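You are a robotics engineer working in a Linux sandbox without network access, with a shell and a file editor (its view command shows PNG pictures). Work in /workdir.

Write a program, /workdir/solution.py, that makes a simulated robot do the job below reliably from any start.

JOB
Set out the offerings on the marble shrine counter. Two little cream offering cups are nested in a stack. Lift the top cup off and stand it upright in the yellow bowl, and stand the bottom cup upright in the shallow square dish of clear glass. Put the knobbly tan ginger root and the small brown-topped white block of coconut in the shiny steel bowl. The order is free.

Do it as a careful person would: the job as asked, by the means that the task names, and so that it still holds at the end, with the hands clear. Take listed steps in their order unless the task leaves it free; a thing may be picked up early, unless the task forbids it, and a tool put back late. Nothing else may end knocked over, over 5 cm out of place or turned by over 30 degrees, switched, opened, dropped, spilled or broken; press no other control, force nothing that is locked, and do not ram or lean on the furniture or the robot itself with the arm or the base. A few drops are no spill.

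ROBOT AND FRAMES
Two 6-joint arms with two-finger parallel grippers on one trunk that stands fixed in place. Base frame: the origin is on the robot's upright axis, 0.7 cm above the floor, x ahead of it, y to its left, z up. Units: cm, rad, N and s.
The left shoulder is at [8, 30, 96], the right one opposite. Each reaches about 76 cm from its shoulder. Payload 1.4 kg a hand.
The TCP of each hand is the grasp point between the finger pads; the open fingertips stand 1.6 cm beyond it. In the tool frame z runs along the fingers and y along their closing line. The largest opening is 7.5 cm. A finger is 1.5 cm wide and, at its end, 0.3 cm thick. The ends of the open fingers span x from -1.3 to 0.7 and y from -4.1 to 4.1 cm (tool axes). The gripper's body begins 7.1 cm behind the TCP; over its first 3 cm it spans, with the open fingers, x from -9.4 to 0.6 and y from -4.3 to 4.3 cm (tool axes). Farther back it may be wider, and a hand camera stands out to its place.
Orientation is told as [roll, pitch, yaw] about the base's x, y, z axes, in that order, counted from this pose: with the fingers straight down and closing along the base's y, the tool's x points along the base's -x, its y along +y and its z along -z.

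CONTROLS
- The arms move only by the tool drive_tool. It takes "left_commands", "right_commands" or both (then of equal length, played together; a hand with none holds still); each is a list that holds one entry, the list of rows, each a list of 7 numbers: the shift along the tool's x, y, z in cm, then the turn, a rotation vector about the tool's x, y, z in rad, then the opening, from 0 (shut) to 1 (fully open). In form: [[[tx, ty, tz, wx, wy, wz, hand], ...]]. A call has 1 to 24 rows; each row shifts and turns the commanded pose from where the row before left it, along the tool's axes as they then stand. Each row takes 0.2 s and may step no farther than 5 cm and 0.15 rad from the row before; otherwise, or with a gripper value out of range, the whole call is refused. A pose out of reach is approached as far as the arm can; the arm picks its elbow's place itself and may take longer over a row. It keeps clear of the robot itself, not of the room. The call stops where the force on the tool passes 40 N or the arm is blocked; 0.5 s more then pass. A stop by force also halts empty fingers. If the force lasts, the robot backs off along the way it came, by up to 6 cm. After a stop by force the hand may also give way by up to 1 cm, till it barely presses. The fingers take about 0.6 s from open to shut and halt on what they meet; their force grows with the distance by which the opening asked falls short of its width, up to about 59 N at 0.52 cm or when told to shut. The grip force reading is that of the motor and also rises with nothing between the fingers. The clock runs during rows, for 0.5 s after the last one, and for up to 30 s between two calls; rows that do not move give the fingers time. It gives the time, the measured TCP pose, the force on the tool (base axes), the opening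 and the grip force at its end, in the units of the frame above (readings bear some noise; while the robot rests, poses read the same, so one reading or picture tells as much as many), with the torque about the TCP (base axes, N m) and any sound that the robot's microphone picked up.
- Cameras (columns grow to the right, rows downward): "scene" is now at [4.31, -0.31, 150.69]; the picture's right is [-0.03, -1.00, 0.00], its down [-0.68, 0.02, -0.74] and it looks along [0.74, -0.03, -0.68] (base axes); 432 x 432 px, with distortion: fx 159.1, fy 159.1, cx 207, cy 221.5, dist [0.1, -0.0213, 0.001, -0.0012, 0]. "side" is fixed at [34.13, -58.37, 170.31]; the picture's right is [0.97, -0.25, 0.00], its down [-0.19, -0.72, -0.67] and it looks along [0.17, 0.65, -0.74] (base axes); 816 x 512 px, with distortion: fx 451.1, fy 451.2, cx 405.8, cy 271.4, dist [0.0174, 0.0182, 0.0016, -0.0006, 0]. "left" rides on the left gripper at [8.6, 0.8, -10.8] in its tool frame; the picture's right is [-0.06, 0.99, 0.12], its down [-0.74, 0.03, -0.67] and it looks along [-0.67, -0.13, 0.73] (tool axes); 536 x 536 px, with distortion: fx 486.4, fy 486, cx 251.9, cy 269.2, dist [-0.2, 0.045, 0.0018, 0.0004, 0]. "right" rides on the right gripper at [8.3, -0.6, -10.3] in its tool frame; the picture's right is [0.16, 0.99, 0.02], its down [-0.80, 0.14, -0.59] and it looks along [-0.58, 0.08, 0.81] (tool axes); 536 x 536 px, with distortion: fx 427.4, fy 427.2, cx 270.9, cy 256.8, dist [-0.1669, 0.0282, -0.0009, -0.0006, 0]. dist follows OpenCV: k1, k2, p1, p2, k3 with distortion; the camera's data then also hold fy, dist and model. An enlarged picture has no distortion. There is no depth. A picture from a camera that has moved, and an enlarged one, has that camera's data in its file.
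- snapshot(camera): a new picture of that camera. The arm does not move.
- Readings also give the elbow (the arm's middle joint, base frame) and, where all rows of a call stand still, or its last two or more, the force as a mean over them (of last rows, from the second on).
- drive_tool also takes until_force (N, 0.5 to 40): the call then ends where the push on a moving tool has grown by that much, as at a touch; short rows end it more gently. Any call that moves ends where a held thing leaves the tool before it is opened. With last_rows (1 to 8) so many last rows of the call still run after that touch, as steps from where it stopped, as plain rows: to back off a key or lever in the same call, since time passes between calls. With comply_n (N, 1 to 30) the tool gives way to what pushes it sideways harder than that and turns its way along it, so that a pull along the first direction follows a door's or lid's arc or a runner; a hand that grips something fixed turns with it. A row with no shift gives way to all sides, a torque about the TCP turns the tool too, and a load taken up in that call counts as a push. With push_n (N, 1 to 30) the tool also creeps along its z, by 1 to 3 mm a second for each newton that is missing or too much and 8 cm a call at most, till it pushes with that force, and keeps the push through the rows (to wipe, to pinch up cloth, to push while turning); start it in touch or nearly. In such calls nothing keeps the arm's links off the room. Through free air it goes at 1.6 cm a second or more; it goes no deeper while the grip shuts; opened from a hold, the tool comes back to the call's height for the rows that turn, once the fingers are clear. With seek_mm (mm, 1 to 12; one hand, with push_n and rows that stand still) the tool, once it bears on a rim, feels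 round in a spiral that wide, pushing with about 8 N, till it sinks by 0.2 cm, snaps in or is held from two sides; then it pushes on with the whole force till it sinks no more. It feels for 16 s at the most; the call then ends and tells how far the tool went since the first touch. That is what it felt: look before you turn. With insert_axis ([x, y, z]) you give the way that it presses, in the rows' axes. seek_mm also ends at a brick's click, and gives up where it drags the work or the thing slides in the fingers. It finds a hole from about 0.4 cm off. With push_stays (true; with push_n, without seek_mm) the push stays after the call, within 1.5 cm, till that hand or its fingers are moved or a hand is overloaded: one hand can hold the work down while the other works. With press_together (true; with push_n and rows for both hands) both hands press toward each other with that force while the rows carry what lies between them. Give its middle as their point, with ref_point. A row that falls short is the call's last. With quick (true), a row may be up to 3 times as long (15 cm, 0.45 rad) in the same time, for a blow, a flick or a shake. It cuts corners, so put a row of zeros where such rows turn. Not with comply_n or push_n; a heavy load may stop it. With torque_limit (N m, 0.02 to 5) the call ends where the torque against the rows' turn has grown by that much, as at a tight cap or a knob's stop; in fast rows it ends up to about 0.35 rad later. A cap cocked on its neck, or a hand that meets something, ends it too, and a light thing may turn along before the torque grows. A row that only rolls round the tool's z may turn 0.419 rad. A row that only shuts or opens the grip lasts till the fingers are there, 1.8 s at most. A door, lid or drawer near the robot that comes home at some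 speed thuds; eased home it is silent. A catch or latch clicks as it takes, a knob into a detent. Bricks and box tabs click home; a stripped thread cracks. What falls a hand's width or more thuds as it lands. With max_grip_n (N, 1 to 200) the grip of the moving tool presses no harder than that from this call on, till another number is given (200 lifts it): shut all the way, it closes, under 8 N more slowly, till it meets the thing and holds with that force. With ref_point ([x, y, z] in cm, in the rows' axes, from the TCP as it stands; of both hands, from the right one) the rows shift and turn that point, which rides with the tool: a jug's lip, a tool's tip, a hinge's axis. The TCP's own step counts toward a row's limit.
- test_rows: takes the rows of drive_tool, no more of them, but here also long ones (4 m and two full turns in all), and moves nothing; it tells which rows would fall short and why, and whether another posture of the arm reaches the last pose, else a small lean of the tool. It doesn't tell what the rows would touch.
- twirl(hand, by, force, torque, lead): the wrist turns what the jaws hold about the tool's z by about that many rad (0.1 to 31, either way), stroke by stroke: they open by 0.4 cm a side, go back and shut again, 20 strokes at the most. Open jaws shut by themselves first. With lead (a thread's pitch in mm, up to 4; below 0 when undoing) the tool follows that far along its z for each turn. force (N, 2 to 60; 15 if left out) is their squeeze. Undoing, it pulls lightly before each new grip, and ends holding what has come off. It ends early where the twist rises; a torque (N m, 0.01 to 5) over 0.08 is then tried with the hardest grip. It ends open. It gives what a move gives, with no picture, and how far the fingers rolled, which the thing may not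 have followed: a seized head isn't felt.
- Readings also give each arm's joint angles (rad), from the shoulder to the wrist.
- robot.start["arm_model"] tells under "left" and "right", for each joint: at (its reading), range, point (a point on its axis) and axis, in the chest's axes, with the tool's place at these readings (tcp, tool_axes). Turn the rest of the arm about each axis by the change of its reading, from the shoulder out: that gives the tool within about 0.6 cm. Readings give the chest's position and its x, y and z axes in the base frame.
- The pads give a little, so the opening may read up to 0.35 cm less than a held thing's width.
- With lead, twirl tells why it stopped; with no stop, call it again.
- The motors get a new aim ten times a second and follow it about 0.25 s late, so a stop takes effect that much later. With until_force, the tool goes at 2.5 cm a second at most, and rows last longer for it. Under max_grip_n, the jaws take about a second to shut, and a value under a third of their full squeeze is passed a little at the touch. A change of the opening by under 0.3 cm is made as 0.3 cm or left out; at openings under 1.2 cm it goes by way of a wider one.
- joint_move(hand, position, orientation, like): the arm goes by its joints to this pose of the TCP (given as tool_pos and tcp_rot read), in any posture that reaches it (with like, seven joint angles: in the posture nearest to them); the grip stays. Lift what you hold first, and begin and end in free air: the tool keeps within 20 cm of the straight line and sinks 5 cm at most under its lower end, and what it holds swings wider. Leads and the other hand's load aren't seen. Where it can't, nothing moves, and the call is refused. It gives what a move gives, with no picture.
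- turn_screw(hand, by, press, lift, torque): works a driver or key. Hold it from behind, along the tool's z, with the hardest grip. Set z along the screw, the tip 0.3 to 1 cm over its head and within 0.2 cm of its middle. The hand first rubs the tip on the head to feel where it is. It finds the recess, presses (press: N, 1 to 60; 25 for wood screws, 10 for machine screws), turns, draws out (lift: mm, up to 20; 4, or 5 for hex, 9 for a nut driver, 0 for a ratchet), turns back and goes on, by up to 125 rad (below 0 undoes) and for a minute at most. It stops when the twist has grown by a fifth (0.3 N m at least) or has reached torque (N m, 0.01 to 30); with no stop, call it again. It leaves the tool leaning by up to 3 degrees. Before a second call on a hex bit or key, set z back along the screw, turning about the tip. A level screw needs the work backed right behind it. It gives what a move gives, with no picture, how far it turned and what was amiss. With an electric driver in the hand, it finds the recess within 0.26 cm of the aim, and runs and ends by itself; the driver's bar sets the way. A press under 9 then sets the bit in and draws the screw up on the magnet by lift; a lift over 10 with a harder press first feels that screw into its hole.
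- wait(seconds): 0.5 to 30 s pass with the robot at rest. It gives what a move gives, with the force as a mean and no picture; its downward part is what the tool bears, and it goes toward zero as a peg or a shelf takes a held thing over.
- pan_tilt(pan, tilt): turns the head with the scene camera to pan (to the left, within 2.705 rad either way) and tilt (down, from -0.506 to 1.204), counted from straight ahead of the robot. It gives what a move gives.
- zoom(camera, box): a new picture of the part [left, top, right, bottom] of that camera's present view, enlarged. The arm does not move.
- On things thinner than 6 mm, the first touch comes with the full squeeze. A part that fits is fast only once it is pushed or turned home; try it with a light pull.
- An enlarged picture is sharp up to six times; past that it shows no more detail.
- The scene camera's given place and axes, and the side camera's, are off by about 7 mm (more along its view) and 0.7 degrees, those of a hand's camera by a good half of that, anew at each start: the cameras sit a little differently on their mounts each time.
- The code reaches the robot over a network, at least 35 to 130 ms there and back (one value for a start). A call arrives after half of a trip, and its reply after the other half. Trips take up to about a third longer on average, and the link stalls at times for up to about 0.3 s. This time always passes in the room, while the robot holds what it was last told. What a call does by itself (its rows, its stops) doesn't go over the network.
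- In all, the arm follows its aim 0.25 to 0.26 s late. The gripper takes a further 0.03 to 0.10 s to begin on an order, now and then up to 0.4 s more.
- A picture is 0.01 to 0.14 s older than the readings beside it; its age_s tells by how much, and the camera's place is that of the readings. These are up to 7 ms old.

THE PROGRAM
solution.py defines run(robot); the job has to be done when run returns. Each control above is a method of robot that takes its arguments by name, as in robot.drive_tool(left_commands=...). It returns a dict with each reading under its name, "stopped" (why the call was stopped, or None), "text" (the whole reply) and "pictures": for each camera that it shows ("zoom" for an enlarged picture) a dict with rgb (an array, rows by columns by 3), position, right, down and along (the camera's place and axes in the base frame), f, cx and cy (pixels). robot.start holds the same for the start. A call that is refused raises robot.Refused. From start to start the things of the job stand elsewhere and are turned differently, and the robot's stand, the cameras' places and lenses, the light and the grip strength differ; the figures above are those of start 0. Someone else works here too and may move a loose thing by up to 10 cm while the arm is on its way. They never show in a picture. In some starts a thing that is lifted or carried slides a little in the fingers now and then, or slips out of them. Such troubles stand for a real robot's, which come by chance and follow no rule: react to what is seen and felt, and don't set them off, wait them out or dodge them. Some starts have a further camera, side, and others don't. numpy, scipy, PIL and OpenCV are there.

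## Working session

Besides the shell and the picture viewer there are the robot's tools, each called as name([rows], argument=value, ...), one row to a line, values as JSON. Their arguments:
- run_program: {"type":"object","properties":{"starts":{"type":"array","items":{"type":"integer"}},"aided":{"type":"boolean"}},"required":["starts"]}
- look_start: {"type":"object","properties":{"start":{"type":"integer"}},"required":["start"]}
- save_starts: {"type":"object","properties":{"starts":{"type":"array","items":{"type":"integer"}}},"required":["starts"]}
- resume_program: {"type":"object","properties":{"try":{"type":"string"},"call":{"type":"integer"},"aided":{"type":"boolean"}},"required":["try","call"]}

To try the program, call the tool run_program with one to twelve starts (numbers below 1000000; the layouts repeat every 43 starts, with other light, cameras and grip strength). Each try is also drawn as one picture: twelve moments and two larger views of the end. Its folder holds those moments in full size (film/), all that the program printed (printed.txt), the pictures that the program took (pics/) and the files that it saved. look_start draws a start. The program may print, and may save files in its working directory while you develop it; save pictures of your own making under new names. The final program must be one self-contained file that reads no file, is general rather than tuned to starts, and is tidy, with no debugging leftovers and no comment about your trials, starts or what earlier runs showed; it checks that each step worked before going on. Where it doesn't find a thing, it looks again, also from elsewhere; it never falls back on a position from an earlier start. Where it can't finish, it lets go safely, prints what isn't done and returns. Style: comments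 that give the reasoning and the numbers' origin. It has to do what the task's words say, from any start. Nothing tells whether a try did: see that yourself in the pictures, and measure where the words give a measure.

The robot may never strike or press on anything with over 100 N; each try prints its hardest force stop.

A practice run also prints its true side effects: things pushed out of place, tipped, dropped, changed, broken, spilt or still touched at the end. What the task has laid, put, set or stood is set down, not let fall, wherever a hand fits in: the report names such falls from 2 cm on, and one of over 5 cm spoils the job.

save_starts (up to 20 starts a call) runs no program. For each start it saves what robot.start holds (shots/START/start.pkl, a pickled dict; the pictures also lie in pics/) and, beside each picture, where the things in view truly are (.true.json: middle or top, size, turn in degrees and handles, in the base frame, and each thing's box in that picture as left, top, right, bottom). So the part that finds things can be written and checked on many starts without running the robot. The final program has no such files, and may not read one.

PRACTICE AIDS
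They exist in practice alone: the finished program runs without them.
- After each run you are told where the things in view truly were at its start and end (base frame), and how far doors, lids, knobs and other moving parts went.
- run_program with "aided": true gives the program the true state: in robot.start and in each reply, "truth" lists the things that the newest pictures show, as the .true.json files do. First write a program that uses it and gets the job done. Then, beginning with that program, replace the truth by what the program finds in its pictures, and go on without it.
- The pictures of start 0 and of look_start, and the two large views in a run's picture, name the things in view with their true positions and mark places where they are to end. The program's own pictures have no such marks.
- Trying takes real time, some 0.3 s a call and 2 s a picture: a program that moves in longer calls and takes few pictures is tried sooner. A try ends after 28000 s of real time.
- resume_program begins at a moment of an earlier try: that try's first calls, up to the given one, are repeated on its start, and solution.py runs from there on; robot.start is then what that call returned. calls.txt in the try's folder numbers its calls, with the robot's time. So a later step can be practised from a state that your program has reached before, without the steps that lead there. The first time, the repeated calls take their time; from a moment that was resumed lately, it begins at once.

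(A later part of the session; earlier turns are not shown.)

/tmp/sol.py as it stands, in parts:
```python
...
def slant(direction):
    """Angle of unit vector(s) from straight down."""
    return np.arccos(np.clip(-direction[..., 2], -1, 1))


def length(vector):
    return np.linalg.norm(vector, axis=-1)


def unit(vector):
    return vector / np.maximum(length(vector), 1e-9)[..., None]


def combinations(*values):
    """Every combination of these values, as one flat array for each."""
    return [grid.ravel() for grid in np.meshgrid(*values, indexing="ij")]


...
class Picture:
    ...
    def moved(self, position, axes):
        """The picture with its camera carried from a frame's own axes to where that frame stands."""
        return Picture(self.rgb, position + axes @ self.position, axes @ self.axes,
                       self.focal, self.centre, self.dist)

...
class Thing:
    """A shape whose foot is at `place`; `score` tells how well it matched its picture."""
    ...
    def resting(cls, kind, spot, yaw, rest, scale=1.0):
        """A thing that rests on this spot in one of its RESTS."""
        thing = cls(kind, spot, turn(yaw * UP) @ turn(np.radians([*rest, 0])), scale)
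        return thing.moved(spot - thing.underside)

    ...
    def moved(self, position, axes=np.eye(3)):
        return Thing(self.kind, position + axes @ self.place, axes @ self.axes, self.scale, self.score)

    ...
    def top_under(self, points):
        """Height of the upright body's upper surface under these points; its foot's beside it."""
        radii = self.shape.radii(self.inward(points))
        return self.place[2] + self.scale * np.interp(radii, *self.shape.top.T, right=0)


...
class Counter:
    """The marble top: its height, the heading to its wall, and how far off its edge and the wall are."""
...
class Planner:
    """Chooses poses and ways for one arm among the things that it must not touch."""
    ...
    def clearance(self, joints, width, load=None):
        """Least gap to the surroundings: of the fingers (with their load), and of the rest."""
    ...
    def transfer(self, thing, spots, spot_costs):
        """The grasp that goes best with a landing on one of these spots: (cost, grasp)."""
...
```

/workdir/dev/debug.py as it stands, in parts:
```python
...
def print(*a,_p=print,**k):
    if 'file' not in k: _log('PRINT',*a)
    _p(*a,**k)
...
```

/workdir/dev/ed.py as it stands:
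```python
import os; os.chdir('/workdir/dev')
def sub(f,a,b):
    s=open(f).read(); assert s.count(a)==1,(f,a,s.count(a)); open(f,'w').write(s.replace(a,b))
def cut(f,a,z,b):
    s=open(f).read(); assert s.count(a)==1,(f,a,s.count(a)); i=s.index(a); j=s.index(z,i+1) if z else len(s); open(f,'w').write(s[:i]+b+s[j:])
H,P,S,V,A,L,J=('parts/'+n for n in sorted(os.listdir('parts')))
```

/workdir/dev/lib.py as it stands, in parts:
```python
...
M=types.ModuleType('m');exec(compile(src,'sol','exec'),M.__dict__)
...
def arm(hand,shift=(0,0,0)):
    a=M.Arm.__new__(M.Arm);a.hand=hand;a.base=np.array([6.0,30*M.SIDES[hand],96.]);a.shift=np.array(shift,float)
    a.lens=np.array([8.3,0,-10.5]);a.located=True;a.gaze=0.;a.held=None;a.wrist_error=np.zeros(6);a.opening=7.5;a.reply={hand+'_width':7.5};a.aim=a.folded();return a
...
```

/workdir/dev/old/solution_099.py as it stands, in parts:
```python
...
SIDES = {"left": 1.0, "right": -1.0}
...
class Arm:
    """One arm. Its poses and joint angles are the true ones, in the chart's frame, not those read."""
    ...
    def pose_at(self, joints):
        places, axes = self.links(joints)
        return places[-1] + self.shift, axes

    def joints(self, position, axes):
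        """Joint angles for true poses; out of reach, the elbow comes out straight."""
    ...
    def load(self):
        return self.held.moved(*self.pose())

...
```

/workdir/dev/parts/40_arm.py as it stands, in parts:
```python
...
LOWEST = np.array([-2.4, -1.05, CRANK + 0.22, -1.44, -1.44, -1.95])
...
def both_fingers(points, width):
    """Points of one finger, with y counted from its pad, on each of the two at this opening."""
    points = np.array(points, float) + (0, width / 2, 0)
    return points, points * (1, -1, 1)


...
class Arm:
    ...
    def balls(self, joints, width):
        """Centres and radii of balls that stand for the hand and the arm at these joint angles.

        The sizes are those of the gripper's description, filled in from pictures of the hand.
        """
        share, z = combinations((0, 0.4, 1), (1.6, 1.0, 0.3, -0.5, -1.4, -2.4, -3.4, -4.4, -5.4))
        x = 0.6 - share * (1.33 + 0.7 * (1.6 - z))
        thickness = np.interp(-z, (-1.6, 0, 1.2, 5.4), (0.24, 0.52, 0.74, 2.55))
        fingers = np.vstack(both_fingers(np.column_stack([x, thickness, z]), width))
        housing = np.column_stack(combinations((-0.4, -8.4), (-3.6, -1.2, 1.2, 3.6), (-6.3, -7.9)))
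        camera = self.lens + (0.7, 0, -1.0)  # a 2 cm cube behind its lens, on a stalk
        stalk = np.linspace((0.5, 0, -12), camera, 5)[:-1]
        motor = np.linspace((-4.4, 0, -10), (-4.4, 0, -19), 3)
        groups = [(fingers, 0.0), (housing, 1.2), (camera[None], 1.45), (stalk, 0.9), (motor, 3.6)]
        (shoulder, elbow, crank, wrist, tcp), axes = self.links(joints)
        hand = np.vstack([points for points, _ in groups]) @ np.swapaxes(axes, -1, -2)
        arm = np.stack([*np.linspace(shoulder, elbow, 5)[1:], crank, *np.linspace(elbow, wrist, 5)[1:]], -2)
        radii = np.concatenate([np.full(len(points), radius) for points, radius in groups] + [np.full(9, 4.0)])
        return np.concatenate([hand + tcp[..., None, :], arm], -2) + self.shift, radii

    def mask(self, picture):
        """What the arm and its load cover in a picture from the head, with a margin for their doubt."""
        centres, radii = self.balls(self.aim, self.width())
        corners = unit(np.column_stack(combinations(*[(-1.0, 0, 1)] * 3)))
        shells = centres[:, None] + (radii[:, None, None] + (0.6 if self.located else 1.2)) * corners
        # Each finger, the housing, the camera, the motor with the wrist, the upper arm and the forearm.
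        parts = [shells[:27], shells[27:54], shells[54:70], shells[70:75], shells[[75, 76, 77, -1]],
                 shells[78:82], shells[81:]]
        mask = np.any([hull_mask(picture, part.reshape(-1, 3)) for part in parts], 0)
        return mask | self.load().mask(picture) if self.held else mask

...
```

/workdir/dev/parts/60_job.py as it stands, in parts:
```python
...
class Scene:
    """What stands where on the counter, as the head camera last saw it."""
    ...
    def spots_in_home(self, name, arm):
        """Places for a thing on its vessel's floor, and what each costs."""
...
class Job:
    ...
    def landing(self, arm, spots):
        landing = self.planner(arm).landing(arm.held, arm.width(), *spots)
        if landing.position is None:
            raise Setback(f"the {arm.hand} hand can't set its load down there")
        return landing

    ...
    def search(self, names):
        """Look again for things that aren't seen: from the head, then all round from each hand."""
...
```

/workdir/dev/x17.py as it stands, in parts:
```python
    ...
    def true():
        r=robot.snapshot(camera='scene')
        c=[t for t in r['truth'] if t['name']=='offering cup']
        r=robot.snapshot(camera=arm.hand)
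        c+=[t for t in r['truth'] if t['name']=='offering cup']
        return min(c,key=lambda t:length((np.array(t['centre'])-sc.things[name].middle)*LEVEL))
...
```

```bash
cd /workdir/runs/101_start318; tail -32 log.txt | cut -c1-220; cat > /tmp/j.py <<'E'
import sys,pickle,types
sys.path.insert(0,'/workdir/dev/old')
from solution_099 import *
np.set_printoptions(precision=2,suppress=True,linewidth=200)
st=pickle.load(open('/workdir/shots/0/start.pkl','rb'))
rb=types.SimpleNamespace(start=st)
A={h:Arm(rb,h) for h in SIDES}
J=pickle.load(open(sys.argv[1]+'/joints.pkl','rb'))
for h,n,aim,se,tr,m in J[int(sys.argv[2]):int(sys.argv[3]) if len(sys.argv)>3 else None]:
    a=A[h];print(h[0],n,a.pose_at(aim)[0],a.pose_at(m)[0]-a.pose_at(aim)[0],se.astype(int),(tr*1e3).round().astype(int),((m-aim)*1e3).round().astype(int))
E
python3 /tmp/j.py . -18; ls film
```

```text
 39   74.0 REL after  bowl [68.6 15.6 95.6] t0 gin [1.2 0.8 1.8] t73
 48   82.3 survey |yel 51.5,-14.3 1.66 |ste 69.5,16.6 1.35 |gla 56.0,-31.2 1.39 |gin 69.5,16.2 1.25H L71/60 |coc 52.6,36.2 1.34 |top 54.9,-2.4 1.49 5.4s
 48   82.3   truth |cup0 53.5,-3.2 y177 t0 |yell 50.3,-15.1 y7 t0 |cup1 53.5,-3.2 y177 t0 |glas 54.3,-32.3 y111 t0 |ging 69.8,16.4 y141 t73 |stee 68.6,15.6 y170 t0 |coco 51.8,35.3 y138 t0
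 48   82.3 transfer left coconut reach 45 5.71 grasp 1.08 yaw -40 tilt 60 2.81 3.1s
 48   82.3 transfer right coconut reach 79 none 0.0s
 50   95.6   look l reg [-0.58  1.68 -0.77] [-2.85 -1.12 -5.78]
 50   95.6   confirm coconut 0.76 [0.03 0.02 0.01]
 51   95.6   glance |yel 51.5,-14.3 1.66 |ste 69.5,16.6 1.35 |gla 56.0,-31.2 1.39 |gin 69.5,16.2 1.25H L71/60 |coc 52.7,36.2 0.76 |top 54.9,-2.4 1.49 0.4s
 51   95.6 transfer left coconut reach 45 5.73 grasp 1.05 yaw -40 tilt 60 2.81 2.9s
 53  101.8   look l reg [-0.64  1.75 -0.86] [-3.23 -0.59 -5.99]
 53  101.8   confirm coconut 0.70 [ 0.08 -0.08  0.01]
 57  106.0   settle [ 0.08  0.08 -0.07] trim [ 3 -1  1 -8 -4 -1] F [3.3, 1.3, 0.3]
 58  106.0   look l NOREG [-0.64  1.75 -0.87] [-3.23 -0.59 -5.99]
 58  106.0   confirm coconut 0.58 [0.07 0.03 0.16]
 59  108.4   grip 0.00 -> 2.81 26.20
 61  109.9   look l reg [-0.56  1.61 -0.91] [-3.12 -0.69 -5.88] held [ 0.19 -0.04  1.03] lean 1 0.64
 61  109.9   landing 4.88 yaw -12 tilt 60 fall 0.00 total 2.02 0.1s
 61  109.9   LAND spot [ 1.17 -0.25  0.7 ] mid [ 1.17 -0.25  3.52]
 63  113.1   look l reg [ 0.11  1.68 -0.74] [-1.62 -0.88 -5.17] held [ 0.26 -0.    0.99] lean 19 0.57
 63  113.1   confirm steel 0.61 [ 0.06  0.03 -0.05]
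 65  115.8   look l NOREG [ 0.11  1.68 -0.68] [-1.62 -0.88 -5.17] held [0.09 0.08 0.85] lean 0 0.60
 65  115.8   confirm steel 0.54 [ 0.02 -0.23  0.08]
 65  115.8   landing 5.01 yaw -12 tilt 60 fall 0.00 total 2.02 0.1s
 65  115.8   LAND spot [ 1.17 -0.25  0.7 ] mid [ 1.17 -0.25  3.52]
 67  118.7   settle [0.08 0.15 0.  ] trim [-2 -1 -1 -5  2 -4] F [13.4, -3.8, 2.6]
 70  121.3   settle [ 0.28 -0.04  0.9 ] trim [-5 14  6 21  2 -7] F [-8.2, 2.4, 0.3]
 72  121.3 REL before bowl [68.6 15.6 95.6] t0 gin [1.3 0.7 1.9] t72 coc [ 1.2 -0.2  4.1] t3 believed [ 1.47 -0.29  4.55] reach 65.29
 78  126.2 REL after  bowl [68.6 15.6 95.6] t0 gin [1.3 1.3 1.8] t73 coc [ 0.2 -1.5  1.9] t82
 80  133.1 TRUTH moved steel [68.6, 15.6, 98.4] [65.7, 15.8, 98.4]
 87  134.3 survey |yel 51.5,-14.3 1.66 |ste 66.6,16.8 1.39 |gla 56.0,-31.2 1.40 |gin 69.5,16.2 1.25H L71/60 |coc 71.1,16.1 0.60H |top 54.9,-2.4 1.50 14.3s
 87  134.3   truth |cup0 53.5,-3.2 y177 t0 |yell 50.3,-15.1 y7 t0 |cup1 53.5,-3.2 y177 t0 |glas 54.3,-32.3 y111 t0 |ging 67.2,16.9 y133 t73 |stee 65.7,15.8 y162 t0 |coco 65.8,14.1 y167 t88
 87  134.3 end cpu 62.67 rss 460
l 1 [52.77 34.93 97.25] [ 0.01 -0.12 -0.16] [-1  1  1 -1 -1  1] [  2   6   1  -1 -10   5] [-2  4  0 -1 -3 -2]
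l 1 [52.77 34.93 97.25] [-0.1  -0.08 -0.22] [-1 -1  1 -1  1  1] [ 3  3  1  0 -7  6] [ 0  4 -1  8 -3  9]
l 1 [52.77 34.93 97.25] [ 0.08  0.08 -0.07] [-1 -1  1 -1  1 -1] [ 3 -1  1 -8 -4 -1] [ 2  4 -1 -4 -2  0]
l 2 [52.77 34.93 97.25] [ 0.08  0.08 -0.07] [-1 -1  1 -1  1 -1] [ 3 -1  1 -8 -4 -1] [ 2  4 -2 -3 -3 -2]
l 5 [ 52.84  35.01 101.38] [ 0.08  0.05 -0.5 ] [-1 -1 -1  1 -1 -1] [ 3 -1  1 -8 -4 -1] [ 0  9  5 -7  1 -3]
l 11 [ 59.7   17.23 105.22] [0.15 0.12 0.44] [-1  1 -1  1  1 -1] [ 3 -1  1 -8 -4 -1] [  7  15 -44  23 -16   4]
l 8 [ 69.8   14.89 103.99] [-0.14  0.14  0.56] [-1  1 -1  1  1 -1] [ 3 -1  1 -8 -4 -1] [  3 -22  25 -13  -7   3]
l 4 [ 69.96  14.55 100.7 ] [ 0.09  0.27 -0.06] [-1 -1  1 -1  1 -1] [ 3 -1  1 -8 -4 -1] [ 6  0  2 -3 -7  3]
l 1 [ 69.96  14.55 100.7 ] [0.08 0.15 0.  ] [-1 -1 -1  1  1 -1] [-2 -1 -1 -5  2 -4] [ 3 -1  3 -5 -5  2]
l 2 [69.96 14.55 99.6 ] [0.16 0.06 0.99] [-1 -1  1 -1  1 -1] [-2 -1 -1 -5  2 -4] [ 2 -9 -8 -4 -2  2]
l 1 [69.96 14.55 99.6 ] [0.36 0.06 0.94] [-1  1  1  1  1 -1] [-3  6  7 -1  4 -6] [  2  -8   1 -24   2   1]
l 1 [69.96 14.55 99.6 ] [ 0.28 -0.04  0.9 ] [-1  1  1  1  1 -1] [-5 14  6 21  2 -7] [ -2 -10   4 -24   8   0]
l 2 [69.96 14.55 99.6 ] [ 0.28 -0.04  0.92] [-1  1  1  1  1 -1] [-5 14  6 21  2 -7] [ -2  -9   2 -22   8  -2]
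l 2 [69.96 14.55 99.6 ] [-0.02 -0.22  0.11] [-1  1  1  1  1 -1] [-5 14  6 21  2 -7] [-3  0 -2  0  1 -2]
l 2 [69.96 14.55 99.6 ] [-0.02 -0.22  0.11] [-1  1  1  1  1 -1] [-5 14  6 21  2 -7] [-3  0 -2  0  1 -2]
l 2 [69.96 14.55 99.6 ] [-0.03 -0.2   0.09] [-1  1  1  1  1 -1] [-5 14  6 21  2 -7] [-3 -1  1 -2  1 -2]
l 4 [ 69.96  14.55 103.89] [-0.31  0.12 -0.86] [-1  1 -1  1  1 -1] [-5 14  6 21  2 -7] [ 0  7 -1 24  1  0]
l 27 [ 15.6    8.33 103.55] [-0.3   0.14 -0.43] [-1 -1  1  1 -1 -1] [-5 14  6 21  2 -7] [-2  6 -2 20 -9 -6]
00_0s.png
01_11s.png
02_11s.png
03_50s.png
04_63s.png
05_69s.png
06_74s.png
07_96s.png
08_108s.png
09_121s.png
10_126s.png
11_135s.png
```

```bash
cd /workdir; ls shots | wc -l; ls shots | tr '\n' ' '; ls shots/5 shots/5/pics; cat shots/5/pics/*scene.true.json | head -c 900; cat dev/lib.py
```

```text
73
0 1 10 11 12 13 14 15 16 17 18 19 2 20 21 22 23 24 25 26 27 28 29 3 30 31 312 4 4300 4301 4302 4303 4304 4305 4306 4307 4308 4309 4310 4311 4312 4313 4314 4315 4316 4317 4318 4319 4320 4321 4322 4323 4324 4325 4326 4327 4328 4329 4330 4331 5 6 7 8 8600 8601 8602 8603 8604 8605 8606 8607 9 shots/5:
pics
start.pkl

shots/5/pics:
000_left.json
000_left.png
000_left.true.json
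000_right.json
000_right.png
000_right.true.json
000_scene.json
000_scene.png
000_scene.true.json
000_side.json
000_side.png
000_side.true.json
{"time_s": 0.0, "things": [{"name": "offering cup", "centre": [53.2, -10.5, 97.2], "size": [4.8, 4.6, 3.6], "yaw": 180.0, "tilt": 0, "foot_top_z": [95.4, 98.9], "box": [201, 186, 214, 197]}, {"name": "yellow dish", "centre": [58.3, -24.3, 97.2], "size": [12.0, 11.4, 6.1], "yaw": -97.0, "tilt": 0, "foot_top_z": [94.2, 100.3], "box": [225, 166, 256, 193]}, {"name": "offering cup", "centre": [53.2, -10.5, 96.0], "size": [4.8, 4.6, 3.6], "yaw": 180.0, "tilt": 0, "foot_top_z": [94.2, 97.8], "box": [201, 193, 214, 202]}, {"name": "glass ashtray", "centre": [52.6, -44.6, 95.4], "size": [11.0, 11.0, 2.5], "yaw": 105.0, "tilt": 0, "foot_top_z": [94.2, 96.7], "box": [273, 173, 310, 186]}, {"name": "fresh ginger root", "centre": [61.6, 24.9, 95.3], "size": [6.0, 3.8, 2.2], "yaw": 107.0, "tilt": 0, "foot_top_z": [94.2, 96.4], "box": [106, 189, 123, 199]}, {"name": "weighing bowl", "centre": [66.3, -import sys,pickle,json,numpy as np,types,os
src=''.join(open('/workdir/dev/parts/'+n).read() for n in sorted(os.listdir('/workdir/dev/parts')))
M=types.ModuleType('m');exec(compile(src,'sol','exec'),M.__dict__)
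np.set_printoptions(precision=2,suppress=True,linewidth=200)
def arm(hand,shift=(0,0,0)):
    a=M.Arm.__new__(M.Arm);a.hand=hand;a.base=np.array([6.0,30*M.SIDES[hand],96.]);a.shift=np.array(shift,float)
    a.lens=np.array([8.3,0,-10.5]);a.located=True;a.gaze=0.;a.held=None;a.wrist_error=np.zeros(6);a.opening=7.5;a.reply={hand+'_width':7.5};a.aim=a.folded();return a
def scene(f):
    d=pickle.load(open(f,'rb'));s=M.Scene.__new__(M.Scene);s.counter=M.Counter(*d['counter']);s.things={n:M.Thing(*v) for n,v in d['things'].items()}
    s.missing=set();s.ornaments=[];s.wide=M.Picture(*d['tiles'][0]);s.arms=[arm('left'),arm('right')];return s
```

```bash
cd /workdir/dev; cat > f2.py <<'E'
from lib import *
import glob
DEG=np.pi/180
def cases():
    for s in list(range(32))+list(range(4300,4332,2)):
        T=json.load(open(f'../shots/{s}/pics/000_scene.true.json'))['things']
        g=[t for t in T if 'ginger' in t['name']];b=[t for t in T if 'weighing' in t['name']]
        if g and b: yield s,g[0],b[0],T
rows=[]
for s,g,b,T in cases():
    z=b['foot_top_z'][0]
    if b['centre'][1]<-30 or b['centre'][1]>40: continue
    front=min(t['centre'][0]-t['size'][0]/2 for t in T)-3
    c=M.Counter(z,0,front,front+42)
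    arms=[arm('left'),arm('right')]
    bowl=M.Thing('steel',[*b['centre'][:2],z]);d=min(M.length((bowl.place-a.base)*M.LEVEL) for a in arms)
    d0=d
    if d>float(sys.argv[1]):
        a=min(arms,key=lambda a:M.length(bowl.place-a.base));bowl=bowl.moved(3.2*M.unit((a.base-bowl.place)*M.LEVEL));d-=3.2
    th=M.Thing.resting('ginger',np.array([*g['centre'][:2],z]),g['yaw']*DEG,(0,0))
    sc=M.Scene.__new__(M.Scene);sc.things={'steel':bowl,'ginger':th}
    a=arms[0];spots=sc.spots_in_home('ginger',a);P=M.Planner(a,c,[bowl])
    cost,gr=P.transfer(th,*spots)
    if not gr: rows.append((d,f'{s} {d:.1f} none'));continue
    r=P.landing(gr.held,gr.width,*spots);mid=r.position+r.axes@gr.held.middle;j=a.joints(r.position,r.axes)
    rows.append((d,f"{s:4d} {d0:.1f} {d:.1f} g@{M.length((th.place-a.base)*M.LEVEL):.0f} cost {cost:.1f} ({gr.cost:.1f}) w {gr.width} tilt {M.slant(gr.axes[:,2])/DEG:.0f}->{M.slant(r.axes[:,2])/DEG:.0f} fall {r.fall:.1f} DROP {mid[2]-z-1.5+.1:.1f} short {-(r.spot-bowl.place)@M.unit((bowl.place-a.base)*M.LEVEL):.1f} elbow {j[2]-M.LOWEST[2]:.2f} {np.ravel(P.clearance(j[None],gr.width+1))}"))
for d,r in sorted(rows): print(r)
E
time python3 f2.py 71.5
```

```text
  27 48.3 48.3 g@50 cost 3.5 (2.2) w 3.0 tilt 44->48 fall 0.0 DROP 1.0 short -1.2 elbow 0.92 [0.6  1.09]
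  12 52.0 52.0 g@54 cost 2.2 (0.9) w 3.0 tilt 42->48 fall 0.0 DROP 1.0 short -1.2 elbow 0.70 [0.6  1.04]
4312 52.0 52.0 g@54 cost 2.2 (0.9) w 3.0 tilt 42->48 fall 0.0 DROP 1.0 short -1.2 elbow 0.70 [0.6  1.04]
  24 52.2 52.2 g@51 cost 2.0 (0.9) w 3.0 tilt 34->42 fall 0.0 DROP 0.9 short -1.2 elbow 0.55 [0.6  1.51]
4324 52.2 52.2 g@51 cost 2.0 (0.9) w 3.0 tilt 34->42 fall 0.0 DROP 0.9 short -1.2 elbow 0.55 [0.6  1.51]
  20 52.7 52.7 g@57 cost 2.1 (0.7) w 3.0 tilt 42->48 fall 0.0 DROP 1.0 short -1.2 elbow 0.62 [0.6  1.04]
4320 52.7 52.7 g@57 cost 2.1 (0.7) w 3.0 tilt 42->48 fall 0.0 DROP 1.0 short -1.2 elbow 0.62 [0.6  1.04]
  14 53.1 53.1 g@55 cost 5.8 (4.2) w 3.0 tilt 50->24 fall 0.0 DROP 0.9 short 2.2 elbow 0.30 [0.49 2.46]
4314 53.1 53.1 g@55 cost 5.8 (4.2) w 3.0 tilt 50->24 fall 0.0 DROP 0.9 short 2.2 elbow 0.30 [0.49 2.46]
   1 53.4 53.4 g@54 cost 3.4 (2.1) w 3.0 tilt 44->48 fall 0.0 DROP 1.0 short -1.2 elbow 0.59 [0.6  1.09]
  25 55.9 55.9 g@45 cost 2.5 (1.2) w 3.0 tilt 40->48 fall 0.0 DROP 0.9 short -1.2 elbow 0.31 [0.54 0.94]
  29 56.5 56.5 g@55 cost 2.0 (0.7) w 3.0 tilt 38->48 fall 0.0 DROP 0.8 short -1.2 elbow 0.28 [0.53 0.88]
   9 56.7 56.7 g@57 cost 3.0 (1.3) w 3.0 tilt 50->51 fall 0.0 DROP 1.2 short -1.2 elbow 0.33 [0.66 0.97]
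   4 57.9 57.9 g@59 cost 3.6 (1.8) w 3.0 tilt 50->51 fall 0.0 DROP 1.2 short -1.2 elbow 0.26 [0.66 0.97]
4304 57.9 57.9 g@59 cost 3.6 (1.8) w 3.0 tilt 50->51 fall 0.0 DROP 1.2 short -1.2 elbow 0.26 [0.66 0.97]
   7 59.3 59.3 g@57 cost 6.6 (2.7) w 5.9 tilt 44->48 fall 0.8 DROP 1.2 short -1.2 elbow 0.50 [0.2  1.18]
  13 61.1 61.1 g@48 cost 3.7 (1.2) w 3.0 tilt 42->48 fall 0.2 DROP 1.4 short -1.2 elbow 0.21 [0.42 1.3 ]
   0 62.3 62.3 g@51 cost 4.3 (1.7) w 3.0 tilt 50->51 fall 0.2 DROP 1.5 short -1.2 elbow 0.31 [0.35 1.1 ]
4300 62.3 62.3 g@51 cost 4.3 (1.7) w 3.0 tilt 50->51 fall 0.2 DROP 1.5 short -1.2 elbow 0.31 [0.35 1.1 ]
  18 63.0 63.0 g@45 cost 4.4 (1.4) w 3.0 tilt 36->51 fall 0.6 DROP 1.6 short -1.2 elbow 0.23 [0.4  1.15]
4318 63.0 63.0 g@45 cost 4.4 (1.4) w 3.0 tilt 36->51 fall 0.6 DROP 1.6 short -1.2 elbow 0.23 [0.4  1.15]
  17 64.1 64.1 g@54 cost 4.4 (0.7) w 3.0 tilt 44->54 fall 0.8 DROP 1.9 short -1.2 elbow 0.13 [0.5 1.2]
  19 64.2 64.2 g@53 cost 4.3 (0.7) w 3.0 tilt 44->54 fall 0.8 DROP 1.9 short -1.2 elbow 0.14 [0.5 1.2]
   6 64.5 64.5 g@57 cost 4.4 (0.8) w 3.0 tilt 48->54 fall 0.6 DROP 1.8 short -1.2 elbow 0.15 [0.4  1.15]
4306 64.5 64.5 g@57 cost 4.4 (0.8) w 3.0 tilt 48->54 fall 0.6 DROP 1.8 short -1.2 elbow 0.15 [0.4  1.15]
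  10 64.6 64.6 g@52 cost 4.3 (0.7) w 3.0 tilt 44->54 fall 0.8 DROP 1.9 short -1.2 elbow 0.13 [0.5 1.2]
4310 64.6 64.6 g@52 cost 4.3 (0.7) w 3.0 tilt 44->54 fall 0.8 DROP 1.9 short -1.2 elbow 0.13 [0.5 1.2]
  11 64.7 64.7 g@61 cost 8.6 (2.8) w 5.9 tilt 48->54 fall 1.4 DROP 1.8 short -1.2 elbow 0.15 [0.15 1.16]
  26 65.1 65.1 g@42 cost 4.9 (0.9) w 3.0 tilt 42->57 fall 1.2 DROP 2.2 short -1.2 elbow 0.22 [0.47 1.17]
4326 65.1 65.1 g@42 cost 4.9 (0.9) w 3.0 tilt 42->57 fall 1.2 DROP 2.2 short -1.2 elbow 0.22 [0.47 1.17]
   5 66.8 66.8 g@56 cost 7.2 (1.9) w 3.0 tilt 48->57 fall 1.0 DROP 2.5 short 1.2 elbow 0.26 [0.15 1.58]
  21 67.0 67.0 g@64 cost 9.7 (2.9) w 5.9 tilt 50->60 fall 2.2 DROP 2.7 short 0.0 elbow 0.33 [0.22 1.18]
  23 67.6 67.6 g@56 cost 9.2 (2.7) w 5.9 tilt 46->60 fall 1.8 DROP 2.3 short 0.0 elbow 0.25 [0.15 0.76]
  16 72.4 69.2 g@52 cost 8.6 (2.7) w 3.0 tilt 48->60 fall 1.0 DROP 2.6 short 1.2 elbow 0.13 [0.15 1.06]
4316 72.4 69.2 g@52 cost 8.6 (2.7) w 3.0 tilt 48->60 fall 1.0 DROP 2.6 short 1.2 elbow 0.13 [0.15 1.06]
  22 72.5 69.3 g@57 cost 6.3 (0.7) w 3.0 tilt 40->57 fall 0.2 DROP 1.3 short 1.2 elbow 0.05 [0.15 0.47]
4322 72.5 69.3 g@57 cost 6.3 (0.7) w 3.0 tilt 40->57 fall 0.2 DROP 1.3 short 1.2 elbow 0.05 [0.15 0.47]
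  28 69.4 69.4 g@49 cost 6.2 (0.9) w 3.0 tilt 40->57 fall 0.2 DROP 1.3 short 1.2 elbow 0.11 [0.15 0.47]
4328 69.4 69.4 g@49 cost 6.2 (0.9) w 3.0 tilt 40->57 fall 0.2 DROP 1.3 short 1.2 elbow 0.11 [0.15 0.47]
  30 69.8 69.8 g@49 cost 5.8 (0.7) w 3.0 tilt 30->60 fall 0.0 DROP 2.6 short 2.2 elbow 0.36 [0.16 0.91]
4330 69.8 69.8 g@49 cost 5.8 (0.7) w 3.0 tilt 30->60 fall 0.0 DROP 2.6 short 2.2 elbow 0.36 [0.16 0.91]
4308 70.9 none
8 70.9 none
   3 71.1 71.1 g@60 cost 7.4 (0.7) w 3.0 tilt 46->63 fall 1.2 DROP 3.5 short 2.2 elbow 0.17 [0.35 1.16]
real	1m15.748s
user	1m24.786s
sys	0m6.895s
```

```bash
cd /workdir/dev; cat > f3.py <<'E'
import sys,os,types,json,numpy as np
src=''.join(open('/workdir/dev/parts/'+n).read() for n in sorted(os.listdir('/workdir/dev/parts')))
for a in sys.argv[2:]:
    x,y=a.split('=>');assert x in src,x;src=src.replace(x,y)
import lib
M=lib.M;exec(compile(src,'sol','exec'),M.__dict__)
from lib import arm
DEG=np.pi/180
def cases():
    for s in list(range(32)):
        T=json.load(open(f'../shots/{s}/pics/000_scene.true.json'))['things']
        g=[t for t in T if 'ginger' in t['name']];b=[t for t in T if 'weighing' in t['name']]
        if g and b: yield s,g[0],b[0],T
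rows=[]
for s,g,b,T in cases():
    z=b['foot_top_z'][0]
    if b['centre'][1]<-30 or b['centre'][1]>40: continue
    front=min(t['centre'][0]-t['size'][0]/2 for t in T)-3
    c=M.Counter(z,0,front,front+42)
    arms=[arm('left'),arm('right')]
    bowl=M.Thing('steel',[*b['centre'][:2],z]);d=M.length((bowl.place-arms[0].base)*M.LEVEL)
    if d<56 or d>74: continue
    d0=d
    if d>float(sys.argv[1]):
        a=min(arms,key=lambda a:M.length(bowl.place-a.base));bowl=bowl.moved(3.2*M.unit((a.base-bowl.place)*M.LEVEL));d-=3.2
    th=M.Thing.resting('ginger',np.array([*g['centre'][:2],z]),g['yaw']*DEG,(0,0))
    sc=M.Scene.__new__(M.Scene);sc.things={'steel':bowl,'ginger':th}
    a=arms[0];spots=sc.spots_in_home('ginger',a);P=M.Planner(a,c,[bowl])
    cost,gr=P.transfer(th,*spots)
    if not gr: rows.append((d,f'{s} {d:.1f} none'));continue
    r=P.landing(gr.held,gr.width,*spots);mid=r.position+r.axes@gr.held.middle;j=a.joints(r.position,r.axes)
    fine=np.vstack(M.both_fingers([(0.6,np.interp(-zz,(-1.6,0,1.2,5.4),(.24,.52,.74,2.55)),zz) for zz in np.arange(1.6,-5.4,-.1)],gr.width+1))@r.axes.T+r.position
    true=(fine[:,2]-bowl.top_under(fine)).min()
    rows.append((d,f"{s:4d} {d:.1f} cost {cost:.1f} ({gr.cost:.1f}) w {gr.width} tilt {M.slant(gr.axes[:,2])/DEG:.0f}->{M.slant(r.axes[:,2])/DEG:.0f} fall {r.fall:.1f} DROP {mid[2]-z-1.5+.1:.1f} short {-(r.spot-bowl.place)@M.unit((bowl.place-a.base)*M.LEVEL):.1f} el {j[2]-M.LOWEST[2]:.2f} {np.ravel(P.clearance(j[None],gr.width+1))} rim {true:.1f}"))
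for d,r in sorted(rows): print(r)
E
(python3 f3.py 71.5 > /tmp/a.txt & python3 f3.py 71.5 '(1.6, 2.0)=>(1.2, 4.0)' 'rest) > 0.15=>rest) > 0.19' > /tmp/b.txt; wait); cat /tmp/a.txt; echo; cat /tmp/b.txt
```

```text
  29 56.5 cost 2.0 (0.7) w 3.0 tilt 38->48 fall 0.0 DROP 0.8 short -1.2 el 0.28 [0.53 0.88] rim 0.7
   9 56.7 cost 3.0 (1.3) w 3.0 tilt 50->51 fall 0.0 DROP 1.2 short -1.2 el 0.33 [0.66 0.97] rim 1.1
   4 57.9 cost 3.6 (1.8) w 3.0 tilt 50->51 fall 0.0 DROP 1.2 short -1.2 el 0.26 [0.66 0.97] rim 1.0
   7 59.3 cost 6.6 (2.7) w 5.9 tilt 44->48 fall 0.8 DROP 1.2 short -1.2 el 0.50 [0.2  1.18] rim -0.1
  13 61.1 cost 3.7 (1.2) w 3.0 tilt 42->48 fall 0.2 DROP 1.4 short -1.2 el 0.21 [0.42 1.3 ] rim 0.4
   0 62.3 cost 4.3 (1.7) w 3.0 tilt 50->51 fall 0.2 DROP 1.5 short -1.2 el 0.31 [0.35 1.1 ] rim 0.3
  18 63.1 cost 4.4 (1.4) w 3.0 tilt 36->51 fall 0.6 DROP 1.6 short -1.2 el 0.23 [0.4  1.15] rim 0.3
  17 64.1 cost 4.4 (0.7) w 3.0 tilt 44->54 fall 0.8 DROP 1.9 short -1.2 el 0.13 [0.5 1.2] rim 0.3
  19 64.2 cost 4.3 (0.7) w 3.0 tilt 44->54 fall 0.8 DROP 1.9 short -1.2 el 0.14 [0.5 1.2] rim 0.3
   6 64.5 cost 4.4 (0.8) w 3.0 tilt 48->54 fall 0.6 DROP 1.8 short -1.2 el 0.15 [0.4  1.15] rim 0.3
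  10 64.6 cost 4.3 (0.7) w 3.0 tilt 44->54 fall 0.8 DROP 1.9 short -1.2 el 0.13 [0.5 1.2] rim 0.3
  11 64.7 cost 8.6 (2.8) w 5.9 tilt 48->54 fall 1.4 DROP 1.8 short -1.2 el 0.15 [0.15 1.16] rim -0.0
  26 65.1 cost 4.9 (0.9) w 3.0 tilt 42->57 fall 1.2 DROP 2.2 short -1.2 el 0.22 [0.47 1.17] rim 0.3
  21 67.0 cost 9.7 (2.9) w 5.9 tilt 50->60 fall 2.2 DROP 2.7 short 0.0 el 0.33 [0.22 1.18] rim -0.0
  23 67.6 cost 9.2 (2.7) w 5.9 tilt 46->60 fall 1.8 DROP 2.3 short 0.0 el 0.25 [0.15 0.76] rim -0.5
   5 67.9 cost 7.2 (1.9) w 3.0 tilt 48->57 fall 1.0 DROP 2.5 short 1.2 el 0.26 [0.15 1.58] rim -0.6
  16 69.2 cost 8.6 (2.7) w 3.0 tilt 48->60 fall 1.0 DROP 2.6 short 1.2 el 0.13 [0.15 1.06] rim -0.7
  22 69.3 cost 6.3 (0.7) w 3.0 tilt 40->57 fall 0.2 DROP 1.3 short 1.2 el 0.05 [0.15 0.47] rim -1.2
  28 69.4 cost 6.2 (0.9) w 3.0 tilt 40->57 fall 0.2 DROP 1.3 short 1.2 el 0.11 [0.15 0.47] rim -1.2
  30 69.8 cost 5.8 (0.7) w 3.0 tilt 30->60 fall 0.0 DROP 2.6 short 2.2 el 0.36 [0.16 0.91] rim -0.8
   3 71.1 cost 7.4 (0.7) w 3.0 tilt 46->63 fall 1.2 DROP 3.5 short 2.2 el 0.17 [0.35 1.16] rim 0.2

  29 56.5 cost 1.8 (0.7) w 3.0 tilt 38->48 fall 0.0 DROP 0.8 short -1.2 el 0.28 [0.53 0.88] rim 0.7
   9 56.7 cost 2.7 (1.3) w 3.0 tilt 50->51 fall 0.0 DROP 1.2 short -1.2 el 0.33 [0.66 0.97] rim 1.1
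   4 57.9 cost 3.3 (1.8) w 3.0 tilt 50->51 fall 0.0 DROP 1.2 short -1.2 el 0.26 [0.66 0.97] rim 1.0
   7 59.3 cost 7.4 (5.8) w 3.0 tilt 52->51 fall 0.0 DROP 1.4 short -1.2 el 0.39 [0.49 1.03] rim 0.6
  13 61.1 cost 3.4 (1.2) w 3.0 tilt 46->48 fall 0.0 DROP 1.3 short -1.2 el 0.21 [0.32 1.2 ] rim 0.4
   0 62.3 cost 4.3 (1.7) w 3.0 tilt 50->54 fall 0.0 DROP 1.2 short -1.2 el 0.26 [0.27 0.49] rim 0.0
  18 63.1 cost 4.4 (1.4) w 3.0 tilt 22->48 fall 0.0 DROP 0.9 short -1.2 el 0.17 [0.45 0.64] rim 0.3
  17 64.1 cost 5.2 (0.8) w 3.0 tilt 48->54 fall 0.4 DROP 1.6 short -1.2 el 0.14 [0.2 0.9] rim 0.1
  19 64.2 cost 5.0 (0.7) w 3.0 tilt 28->51 fall 0.2 DROP 1.0 short -1.2 el 0.12 [0.35 0.55] rim 0.1
   6 64.5 cost 5.1 (0.8) w 3.0 tilt 48->54 fall 0.4 DROP 1.6 short -1.2 el 0.17 [0.2  0.95] rim 0.1
  10 64.6 cost 4.3 (0.9) w 3.0 tilt 70->54 fall 0.0 DROP 1.7 short -1.2 el 0.14 [0.2 0.9] rim 0.1
  11 64.7 cost 10.8 (2.9) w 5.9 tilt 46->66 fall 0.0 DROP 4.2 short 3.0 el 0.43 [0.52 1.06] rim 1.5
  26 65.1 cost 5.4 (0.8) w 3.0 tilt 16->54 fall 0.2 DROP 1.4 short -1.2 el 0.18 [0.35 0.48] rim 0.1
  21 67.0 cost 11.4 (2.9) w 5.9 tilt 50->63 fall 0.0 DROP 4.2 short 3.0 el 0.44 [0.27 1.89] rim 1.4
  23 67.6 cost 10.2 (2.9) w 5.9 tilt 68->60 fall 0.0 DROP 4.1 short 3.6 el 0.27 [0.6 2.5] rim 1.3
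   5 67.9 cost 7.5 (1.9) w 3.0 tilt 48->54 fall 0.0 DROP 3.4 short 3.0 el 0.17 [0.2  3.17] rim 0.0
  16 69.2 cost 8.5 (2.6) w 3.0 tilt 50->57 fall 0.0 DROP 3.9 short 3.0 el 0.26 [0.6 3.2] rim 0.6
  22 69.3 cost 6.5 (0.8) w 3.0 tilt 58->57 fall 0.0 DROP 3.5 short 3.6 el 0.27 [0.2 2.8] rim -0.0
  28 69.4 cost 6.8 (1.0) w 3.0 tilt 38->60 fall 0.0 DROP 3.7 short 3.0 el 0.34 [0.25 2.18] rim 0.0
  30 69.8 cost 6.5 (0.8) w 3.0 tilt 58->57 fall 0.0 DROP 3.5 short 3.6 el 0.25 [0.2 2.8] rim -0.0
   3 71.1 cost 7.6 (0.7) w 3.0 tilt 46->66 fall 0.0 DROP 3.9 short 3.0 el 0.34 [0.2  0.76] rim -0.0
```

```bash
cd /workdir/runs; python3 - <<'E'
import glob,re,numpy as np
for f in sorted(glob.glob('*/log.txt')):
    L=open(f).read().splitlines()
    if not any('HAUL' in l for l in L) or int(f[:3])<80: continue
    out=[]
    for i,l in enumerate(L):
        if 'HAUL' in l:
            n='stee' if 'steel' in l else 'yell'
            def tr(ls):
                for x in ls:
                    m=re.search(n+r' ([-\d.]+),([-\d.]+) y(-?\d+) t(\d+)',x) if ' truth ' in x else None
                    if m: return np.array(list(map(float,m.groups())))
            a,b=tr(L[i::-1]),tr(L[i:])
            r=l.split('reach')[-1]
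            if a is None or b is None: out.append(f'{n}?');continue
            out.append(f"{n[0]}{float(r):.0f}:{np.hypot(*(b-a)[:2]):.1f}/{(b[2]-a[2]+180)%360-180:.0f}/{b[3]:.0f}")
    print(f[:-8],*out,[l.split('PRINT')[1][:70] for l in L if 'PRINT' in l and 'bowl:' in l])
E
```

```text
080_start128 y76:3.7/-5/0 []
080_start171 y76:0.0/0/0 [' Moving the yellow bowl: the fingers missed its rim.']
080_start194 s72:3.0/2/0 []
080_start214 y76:3.3/-7/0 []
080_start257 y76:4.0/-6/0 []
080_start42 y76:3.9/-6/0 []
080_start66 y73:3.5/-2/0 []
080_start85 y76:3.5/-8/0 []
081_start128 y76:3.1/-4/0 []
081_start171 y76:3.2/-4/0 []
081_start214 y76:4.5/-4/0 y73:2.5/-3/0 []
081_start257 y76:5.2/6/0 y71:2.7/2/0 [' Moving the yellow bowl: the left arm was stopped.']
081_start42 y76:3.4/0/0 []
081_start85 y76:2.9/-6/0 []
092_start214 y76:3.5/-6/0 []
092_start257 y76:3.1/-3/0 []
092_start300 y76:2.3/-10/0 []
092_start312 y72:3.4/-1/0 []
092_start54 y72:3.3/0/0 []
092_start63 y72:3.6/-11/0 []
092_start66 y77:4.5/-34/0 y76:1.9/3/0 [' Moving the yellow bowl: the yellow bowl is no longer where it was.']
092_start85 y76:3.6/6/0 []
098_start188 s72:2.8/0/0 []
101_start317 s72:3.4/1/0 []
101_start323 s72:2.2/3/0 []
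```

```bash
cd /workdir/dev; cat > /tmp/f4.py <<'E'
import sys;sys.path.insert(0,'/workdir/dev')
from lib import *
z=95;DEG=np.pi/180
a=arm('right')
for d in (55,60,64,66,68,70,71,72,73,74,75):
    c=M.Counter(z,0,45,90)
    bowl=M.Thing('yellow',[6+d,-30,z],scale=1.01)
    g=M.Thing('stack',[57,-3,z])
    sc=M.Scene.__new__(M.Scene);sc.things={'yellow':bowl,'top cup':g}
    spots=sc.spots_in_home('top cup',a)
    P=M.Planner(a,c,[bowl])
    cost,gr=P.transfer(g,*spots)
    if not gr: print(d,'none');continue
    r=P.landing(gr.held,gr.width,*spots)
    print(d,f'cost {cost:.1f} tilt {M.slant(gr.axes[:,2])/DEG:.0f}->{M.slant(r.axes[:,2])/DEG:.0f} fall {r.fall:.1f}',end=' | ')
print()
E
python3 /tmp/f4.py
cat > /tmp/e.py <<'E'
from ed import *
sub(A,'''        The sizes are those of the gripper's description, filled in from pictures of the hand.
        """
        share, z = combinations((0, 0.4, 1), (1.6, 1.0, 0.3, -0.5, -1.4, -2.4, -3.4, -4.4, -5.4))''',
'''        The sizes are those of the gripper's description, filled in from pictures of the hand.
        The fingers are points, 0.7 cm apart so that a bowl's thin wall can't pass between two of them.
        """
        share, z = combinations((0, 0.4, 1), np.linspace(1.6, -5.4, 11))''')
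sub(A,'''        parts = [shells[:27], shells[27:54], shells[54:70], shells[70:75], shells[[75, 76, 77, -1]],
                 shells[78:82], shells[81:]]''','''        parts = [shells[:33], shells[33:66], shells[66:82], shells[82:87], shells[[87, 88, 89, -1]],
                 shells[90:94], shells[93:]]''')
E
PYTHONPATH=. python3 /tmp/e.py; python3 /tmp/f4.py
(python3 f3.py 66.5 > /tmp/a.txt & python3 f3.py 66.5 '(1.6, 2.0)=>(2.0, 3.5)' > /tmp/b.txt; wait); cat /tmp/a.txt; echo; cat /tmp/b.txt
```

```text
55 cost 0.3 tilt 42->42 fall 0.0 | 60 cost 0.6 tilt 46->46 fall 0.0 | 64 cost 1.7 tilt 52->52 fall 0.0 | 66 cost 3.1 tilt 56->56 fall 0.2 | 68 cost 5.2 tilt 60->60 fall 0.6 | 70 cost 7.2 tilt 62->65 fall 0.8 | 71 cost 9.7 tilt 62->65 fall 1.2 | 72 cost 11.6 tilt 62->68 fall 1.4 | 73 cost 14.5 tilt 68->71 fall 2.0 | 74 cost 18.2 tilt 64->73 fall 2.2 | 75 cost 22.8 tilt 66->75 fall 2.8 | 
55 cost 0.4 tilt 42->42 fall 0.0 | 60 cost 0.7 tilt 46->46 fall 0.0 | 64 cost 1.8 tilt 52->52 fall 0.0 | 66 cost 3.7 tilt 58->58 fall 0.4 | 68 cost 5.5 tilt 60->60 fall 0.6 | 70 cost 8.3 tilt 60->63 fall 1.0 | 71 cost 9.6 tilt 60->66 fall 1.2 | 72 cost 11.8 tilt 66->69 fall 1.4 | 73 cost 14.8 tilt 64->70 fall 1.8 | 74 cost 18.1 tilt 64->73 fall 2.2 | 75 cost 22.8 tilt 66->75 fall 2.8 | 
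  29 56.5 cost 2.0 (0.7) w 3.0 tilt 38->48 fall 0.0 DROP 0.8 short -1.2 el 0.28 [0.53 0.88] rim 0.7
   9 56.7 cost 3.0 (1.3) w 3.0 tilt 50->51 fall 0.0 DROP 1.2 short -1.2 el 0.33 [0.66 0.97] rim 1.1
   4 57.9 cost 3.6 (1.8) w 3.0 tilt 50->51 fall 0.0 DROP 1.2 short -1.2 el 0.26 [0.66 0.97] rim 1.0
   7 59.3 cost 6.9 (2.7) w 5.9 tilt 48->48 fall 1.2 DROP 1.6 short -1.2 el 0.48 [0.36 1.59] rim 0.3
  13 61.1 cost 3.7 (1.2) w 3.0 tilt 42->48 fall 0.4 DROP 0.8 short -1.2 el 0.33 [0.49 0.77] rim 0.5
   0 62.3 cost 4.3 (1.7) w 3.0 tilt 50->48 fall 0.4 DROP 0.9 short -1.2 el 0.22 [0.58 0.89] rim 0.8
  18 63.1 cost 4.6 (1.4) w 3.0 tilt 36->48 fall 0.2 DROP 0.7 short -1.2 el 0.15 [0.4  0.61] rim 0.3
  21 63.8 cost 8.3 (2.9) w 5.9 tilt 50->54 fall 1.4 DROP 1.8 short -1.2 el 0.29 [0.15 1.16] rim -0.0
  17 64.1 cost 4.9 (0.8) w 3.0 tilt 46->57 fall 1.2 DROP 2.3 short -1.2 el 0.31 [0.41 1.31] rim 0.4
  19 64.2 cost 4.8 (0.7) w 3.0 tilt 46->57 fall 1.2 DROP 2.3 short -1.2 el 0.32 [0.41 1.31] rim 0.4
  23 64.4 cost 8.4 (2.6) w 5.9 tilt 40->54 fall 1.4 DROP 1.9 short -1.2 el 0.18 [0.18 1.19] rim -0.1
   6 64.5 cost 4.9 (0.8) w 3.0 tilt 46->51 fall 0.6 DROP 1.0 short -1.2 el 0.06 [0.43 0.69] rim 0.4
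  10 64.6 cost 4.7 (0.8) w 3.0 tilt 58->54 fall 0.8 DROP 1.4 short -1.2 el 0.24 [0.47 0.73] rim 0.5
  11 64.7 cost 8.6 (2.9) w 5.9 tilt 46->54 fall 1.4 DROP 1.8 short -1.2 el 0.15 [0.2 1.2] rim 0.0
   5 64.7 cost 6.7 (1.9) w 3.0 tilt 50->60 fall 1.6 DROP 2.6 short -1.2 el 0.28 [0.5  1.15] rim 0.5
  26 65.1 cost 5.3 (0.9) w 3.0 tilt 46->57 fall 1.2 DROP 2.3 short -1.2 el 0.20 [0.41 1.31] rim 0.4
  28 66.2 cost 5.7 (0.9) w 3.0 tilt 44->60 fall 1.6 DROP 2.5 short -1.2 el 0.28 [0.4  1.01] rim 0.4
  30 66.6 cost 5.6 (0.7) w 3.0 tilt 48->60 fall 1.6 DROP 2.7 short -1.2 el 0.19 [0.55 1.16] rim 0.5
   3 67.9 cost 6.5 (0.7) w 3.0 tilt 46->57 fall 0.8 DROP 2.8 short 2.2 el 0.30 [0.15 2.16] rim -0.1
  16 69.2 cost 8.7 (2.6) w 3.0 tilt 50->57 fall 1.0 DROP 2.8 short 2.2 el 0.21 [0.15 2.14] rim -0.0
  22 69.3 cost 7.1 (0.8) w 3.0 tilt 58->60 fall 1.4 DROP 3.1 short 2.2 el 0.29 [0.2  1.54] rim 0.0

  29 56.5 cost 2.2 (0.7) w 3.0 tilt 38->48 fall 0.0 DROP 0.8 short -1.2 el 0.28 [0.53 0.88] rim 0.7
   9 56.7 cost 3.2 (1.3) w 3.0 tilt 48->42 fall 0.0 DROP 0.6 short -1.2 el 0.43 [0.55 1.12] rim 0.5
   4 57.9 cost 3.7 (1.8) w 3.0 tilt 50->42 fall 0.0 DROP 0.6 short -1.2 el 0.36 [0.6  1.17] rim 0.6
   7 59.3 cost 8.2 (5.8) w 3.0 tilt 50->42 fall 0.0 DROP 0.6 short -1.2 el 0.15 [0.55 1.22] rim 0.6
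  13 61.1 cost 4.2 (1.2) w 3.0 tilt 42->48 fall 0.0 DROP 1.2 short -1.2 el 0.23 [0.2 1.1] rim 0.2
   0 62.3 cost 4.7 (1.7) w 3.0 tilt 50->48 fall 0.2 DROP 0.7 short -1.2 el 0.24 [0.4  0.69] rim 0.6
  18 63.1 cost 4.8 (1.4) w 3.0 tilt 30->48 fall 0.0 DROP 0.7 short -1.2 el 0.17 [0.3  0.55] rim 0.2
  21 63.8 cost 10.4 (2.9) w 5.9 tilt 50->54 fall 1.4 DROP 1.8 short -1.2 el 0.29 [0.15 1.16] rim -0.0
  17 64.1 cost 5.5 (0.8) w 3.0 tilt 34->51 fall 0.2 DROP 0.8 short -1.2 el 0.08 [0.25 0.47] rim 0.1
  19 64.2 cost 5.3 (0.7) w 3.0 tilt 34->51 fall 0.2 DROP 0.8 short -1.2 el 0.10 [0.25 0.47] rim 0.1
  23 64.4 cost 9.8 (3.1) w 5.9 tilt 32->60 fall 0.0 DROP 2.5 short 2.2 el 0.13 [0.15 0.92] rim -2.5
   6 64.5 cost 5.7 (0.8) w 3.0 tilt 46->51 fall 0.4 DROP 0.8 short -1.2 el 0.08 [0.25 0.49] rim 0.2
  10 64.6 cost 5.3 (0.7) w 3.0 tilt 34->51 fall 0.2 DROP 0.8 short -1.2 el 0.09 [0.25 0.47] rim 0.1
  11 64.7 cost 10.7 (2.8) w 5.9 tilt 48->54 fall 1.4 DROP 1.8 short -1.2 el 0.15 [0.15 1.16] rim -0.0
   5 64.7 cost 8.2 (1.9) w 3.0 tilt 48->54 fall 0.6 DROP 1.0 short -1.2 el 0.02 [0.2  0.41] rim 0.0
  26 65.1 cost 6.2 (0.8) w 3.0 tilt 16->54 fall 0.0 DROP 1.2 short -1.2 el 0.19 [0.15 0.28] rim -0.1
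  28 66.2 cost 7.2 (1.0) w 3.0 tilt 36->54 fall 0.4 DROP 1.1 short -1.2 el 0.02 [0.2  0.38] rim -0.0
  30 66.6 cost 7.1 (0.7) w 3.0 tilt 40->51 fall 0.4 DROP 2.4 short 2.2 el 0.22 [0.15 2.32] rim -0.1
   3 67.9 cost 8.4 (0.7) w 3.0 tilt 46->57 fall 0.8 DROP 2.8 short 2.2 el 0.30 [0.15 2.16] rim -0.1
  16 69.2 cost 10.8 (2.6) w 3.0 tilt 50->57 fall 1.0 DROP 2.8 short 2.2 el 0.21 [0.15 2.14] rim -0.0
  22 69.3 cost 8.6 (0.9) w 3.0 tilt 66->57 fall 0.0 DROP 3.2 short 3.0 el 0.21 [0.15 2.47] rim -0.1
```

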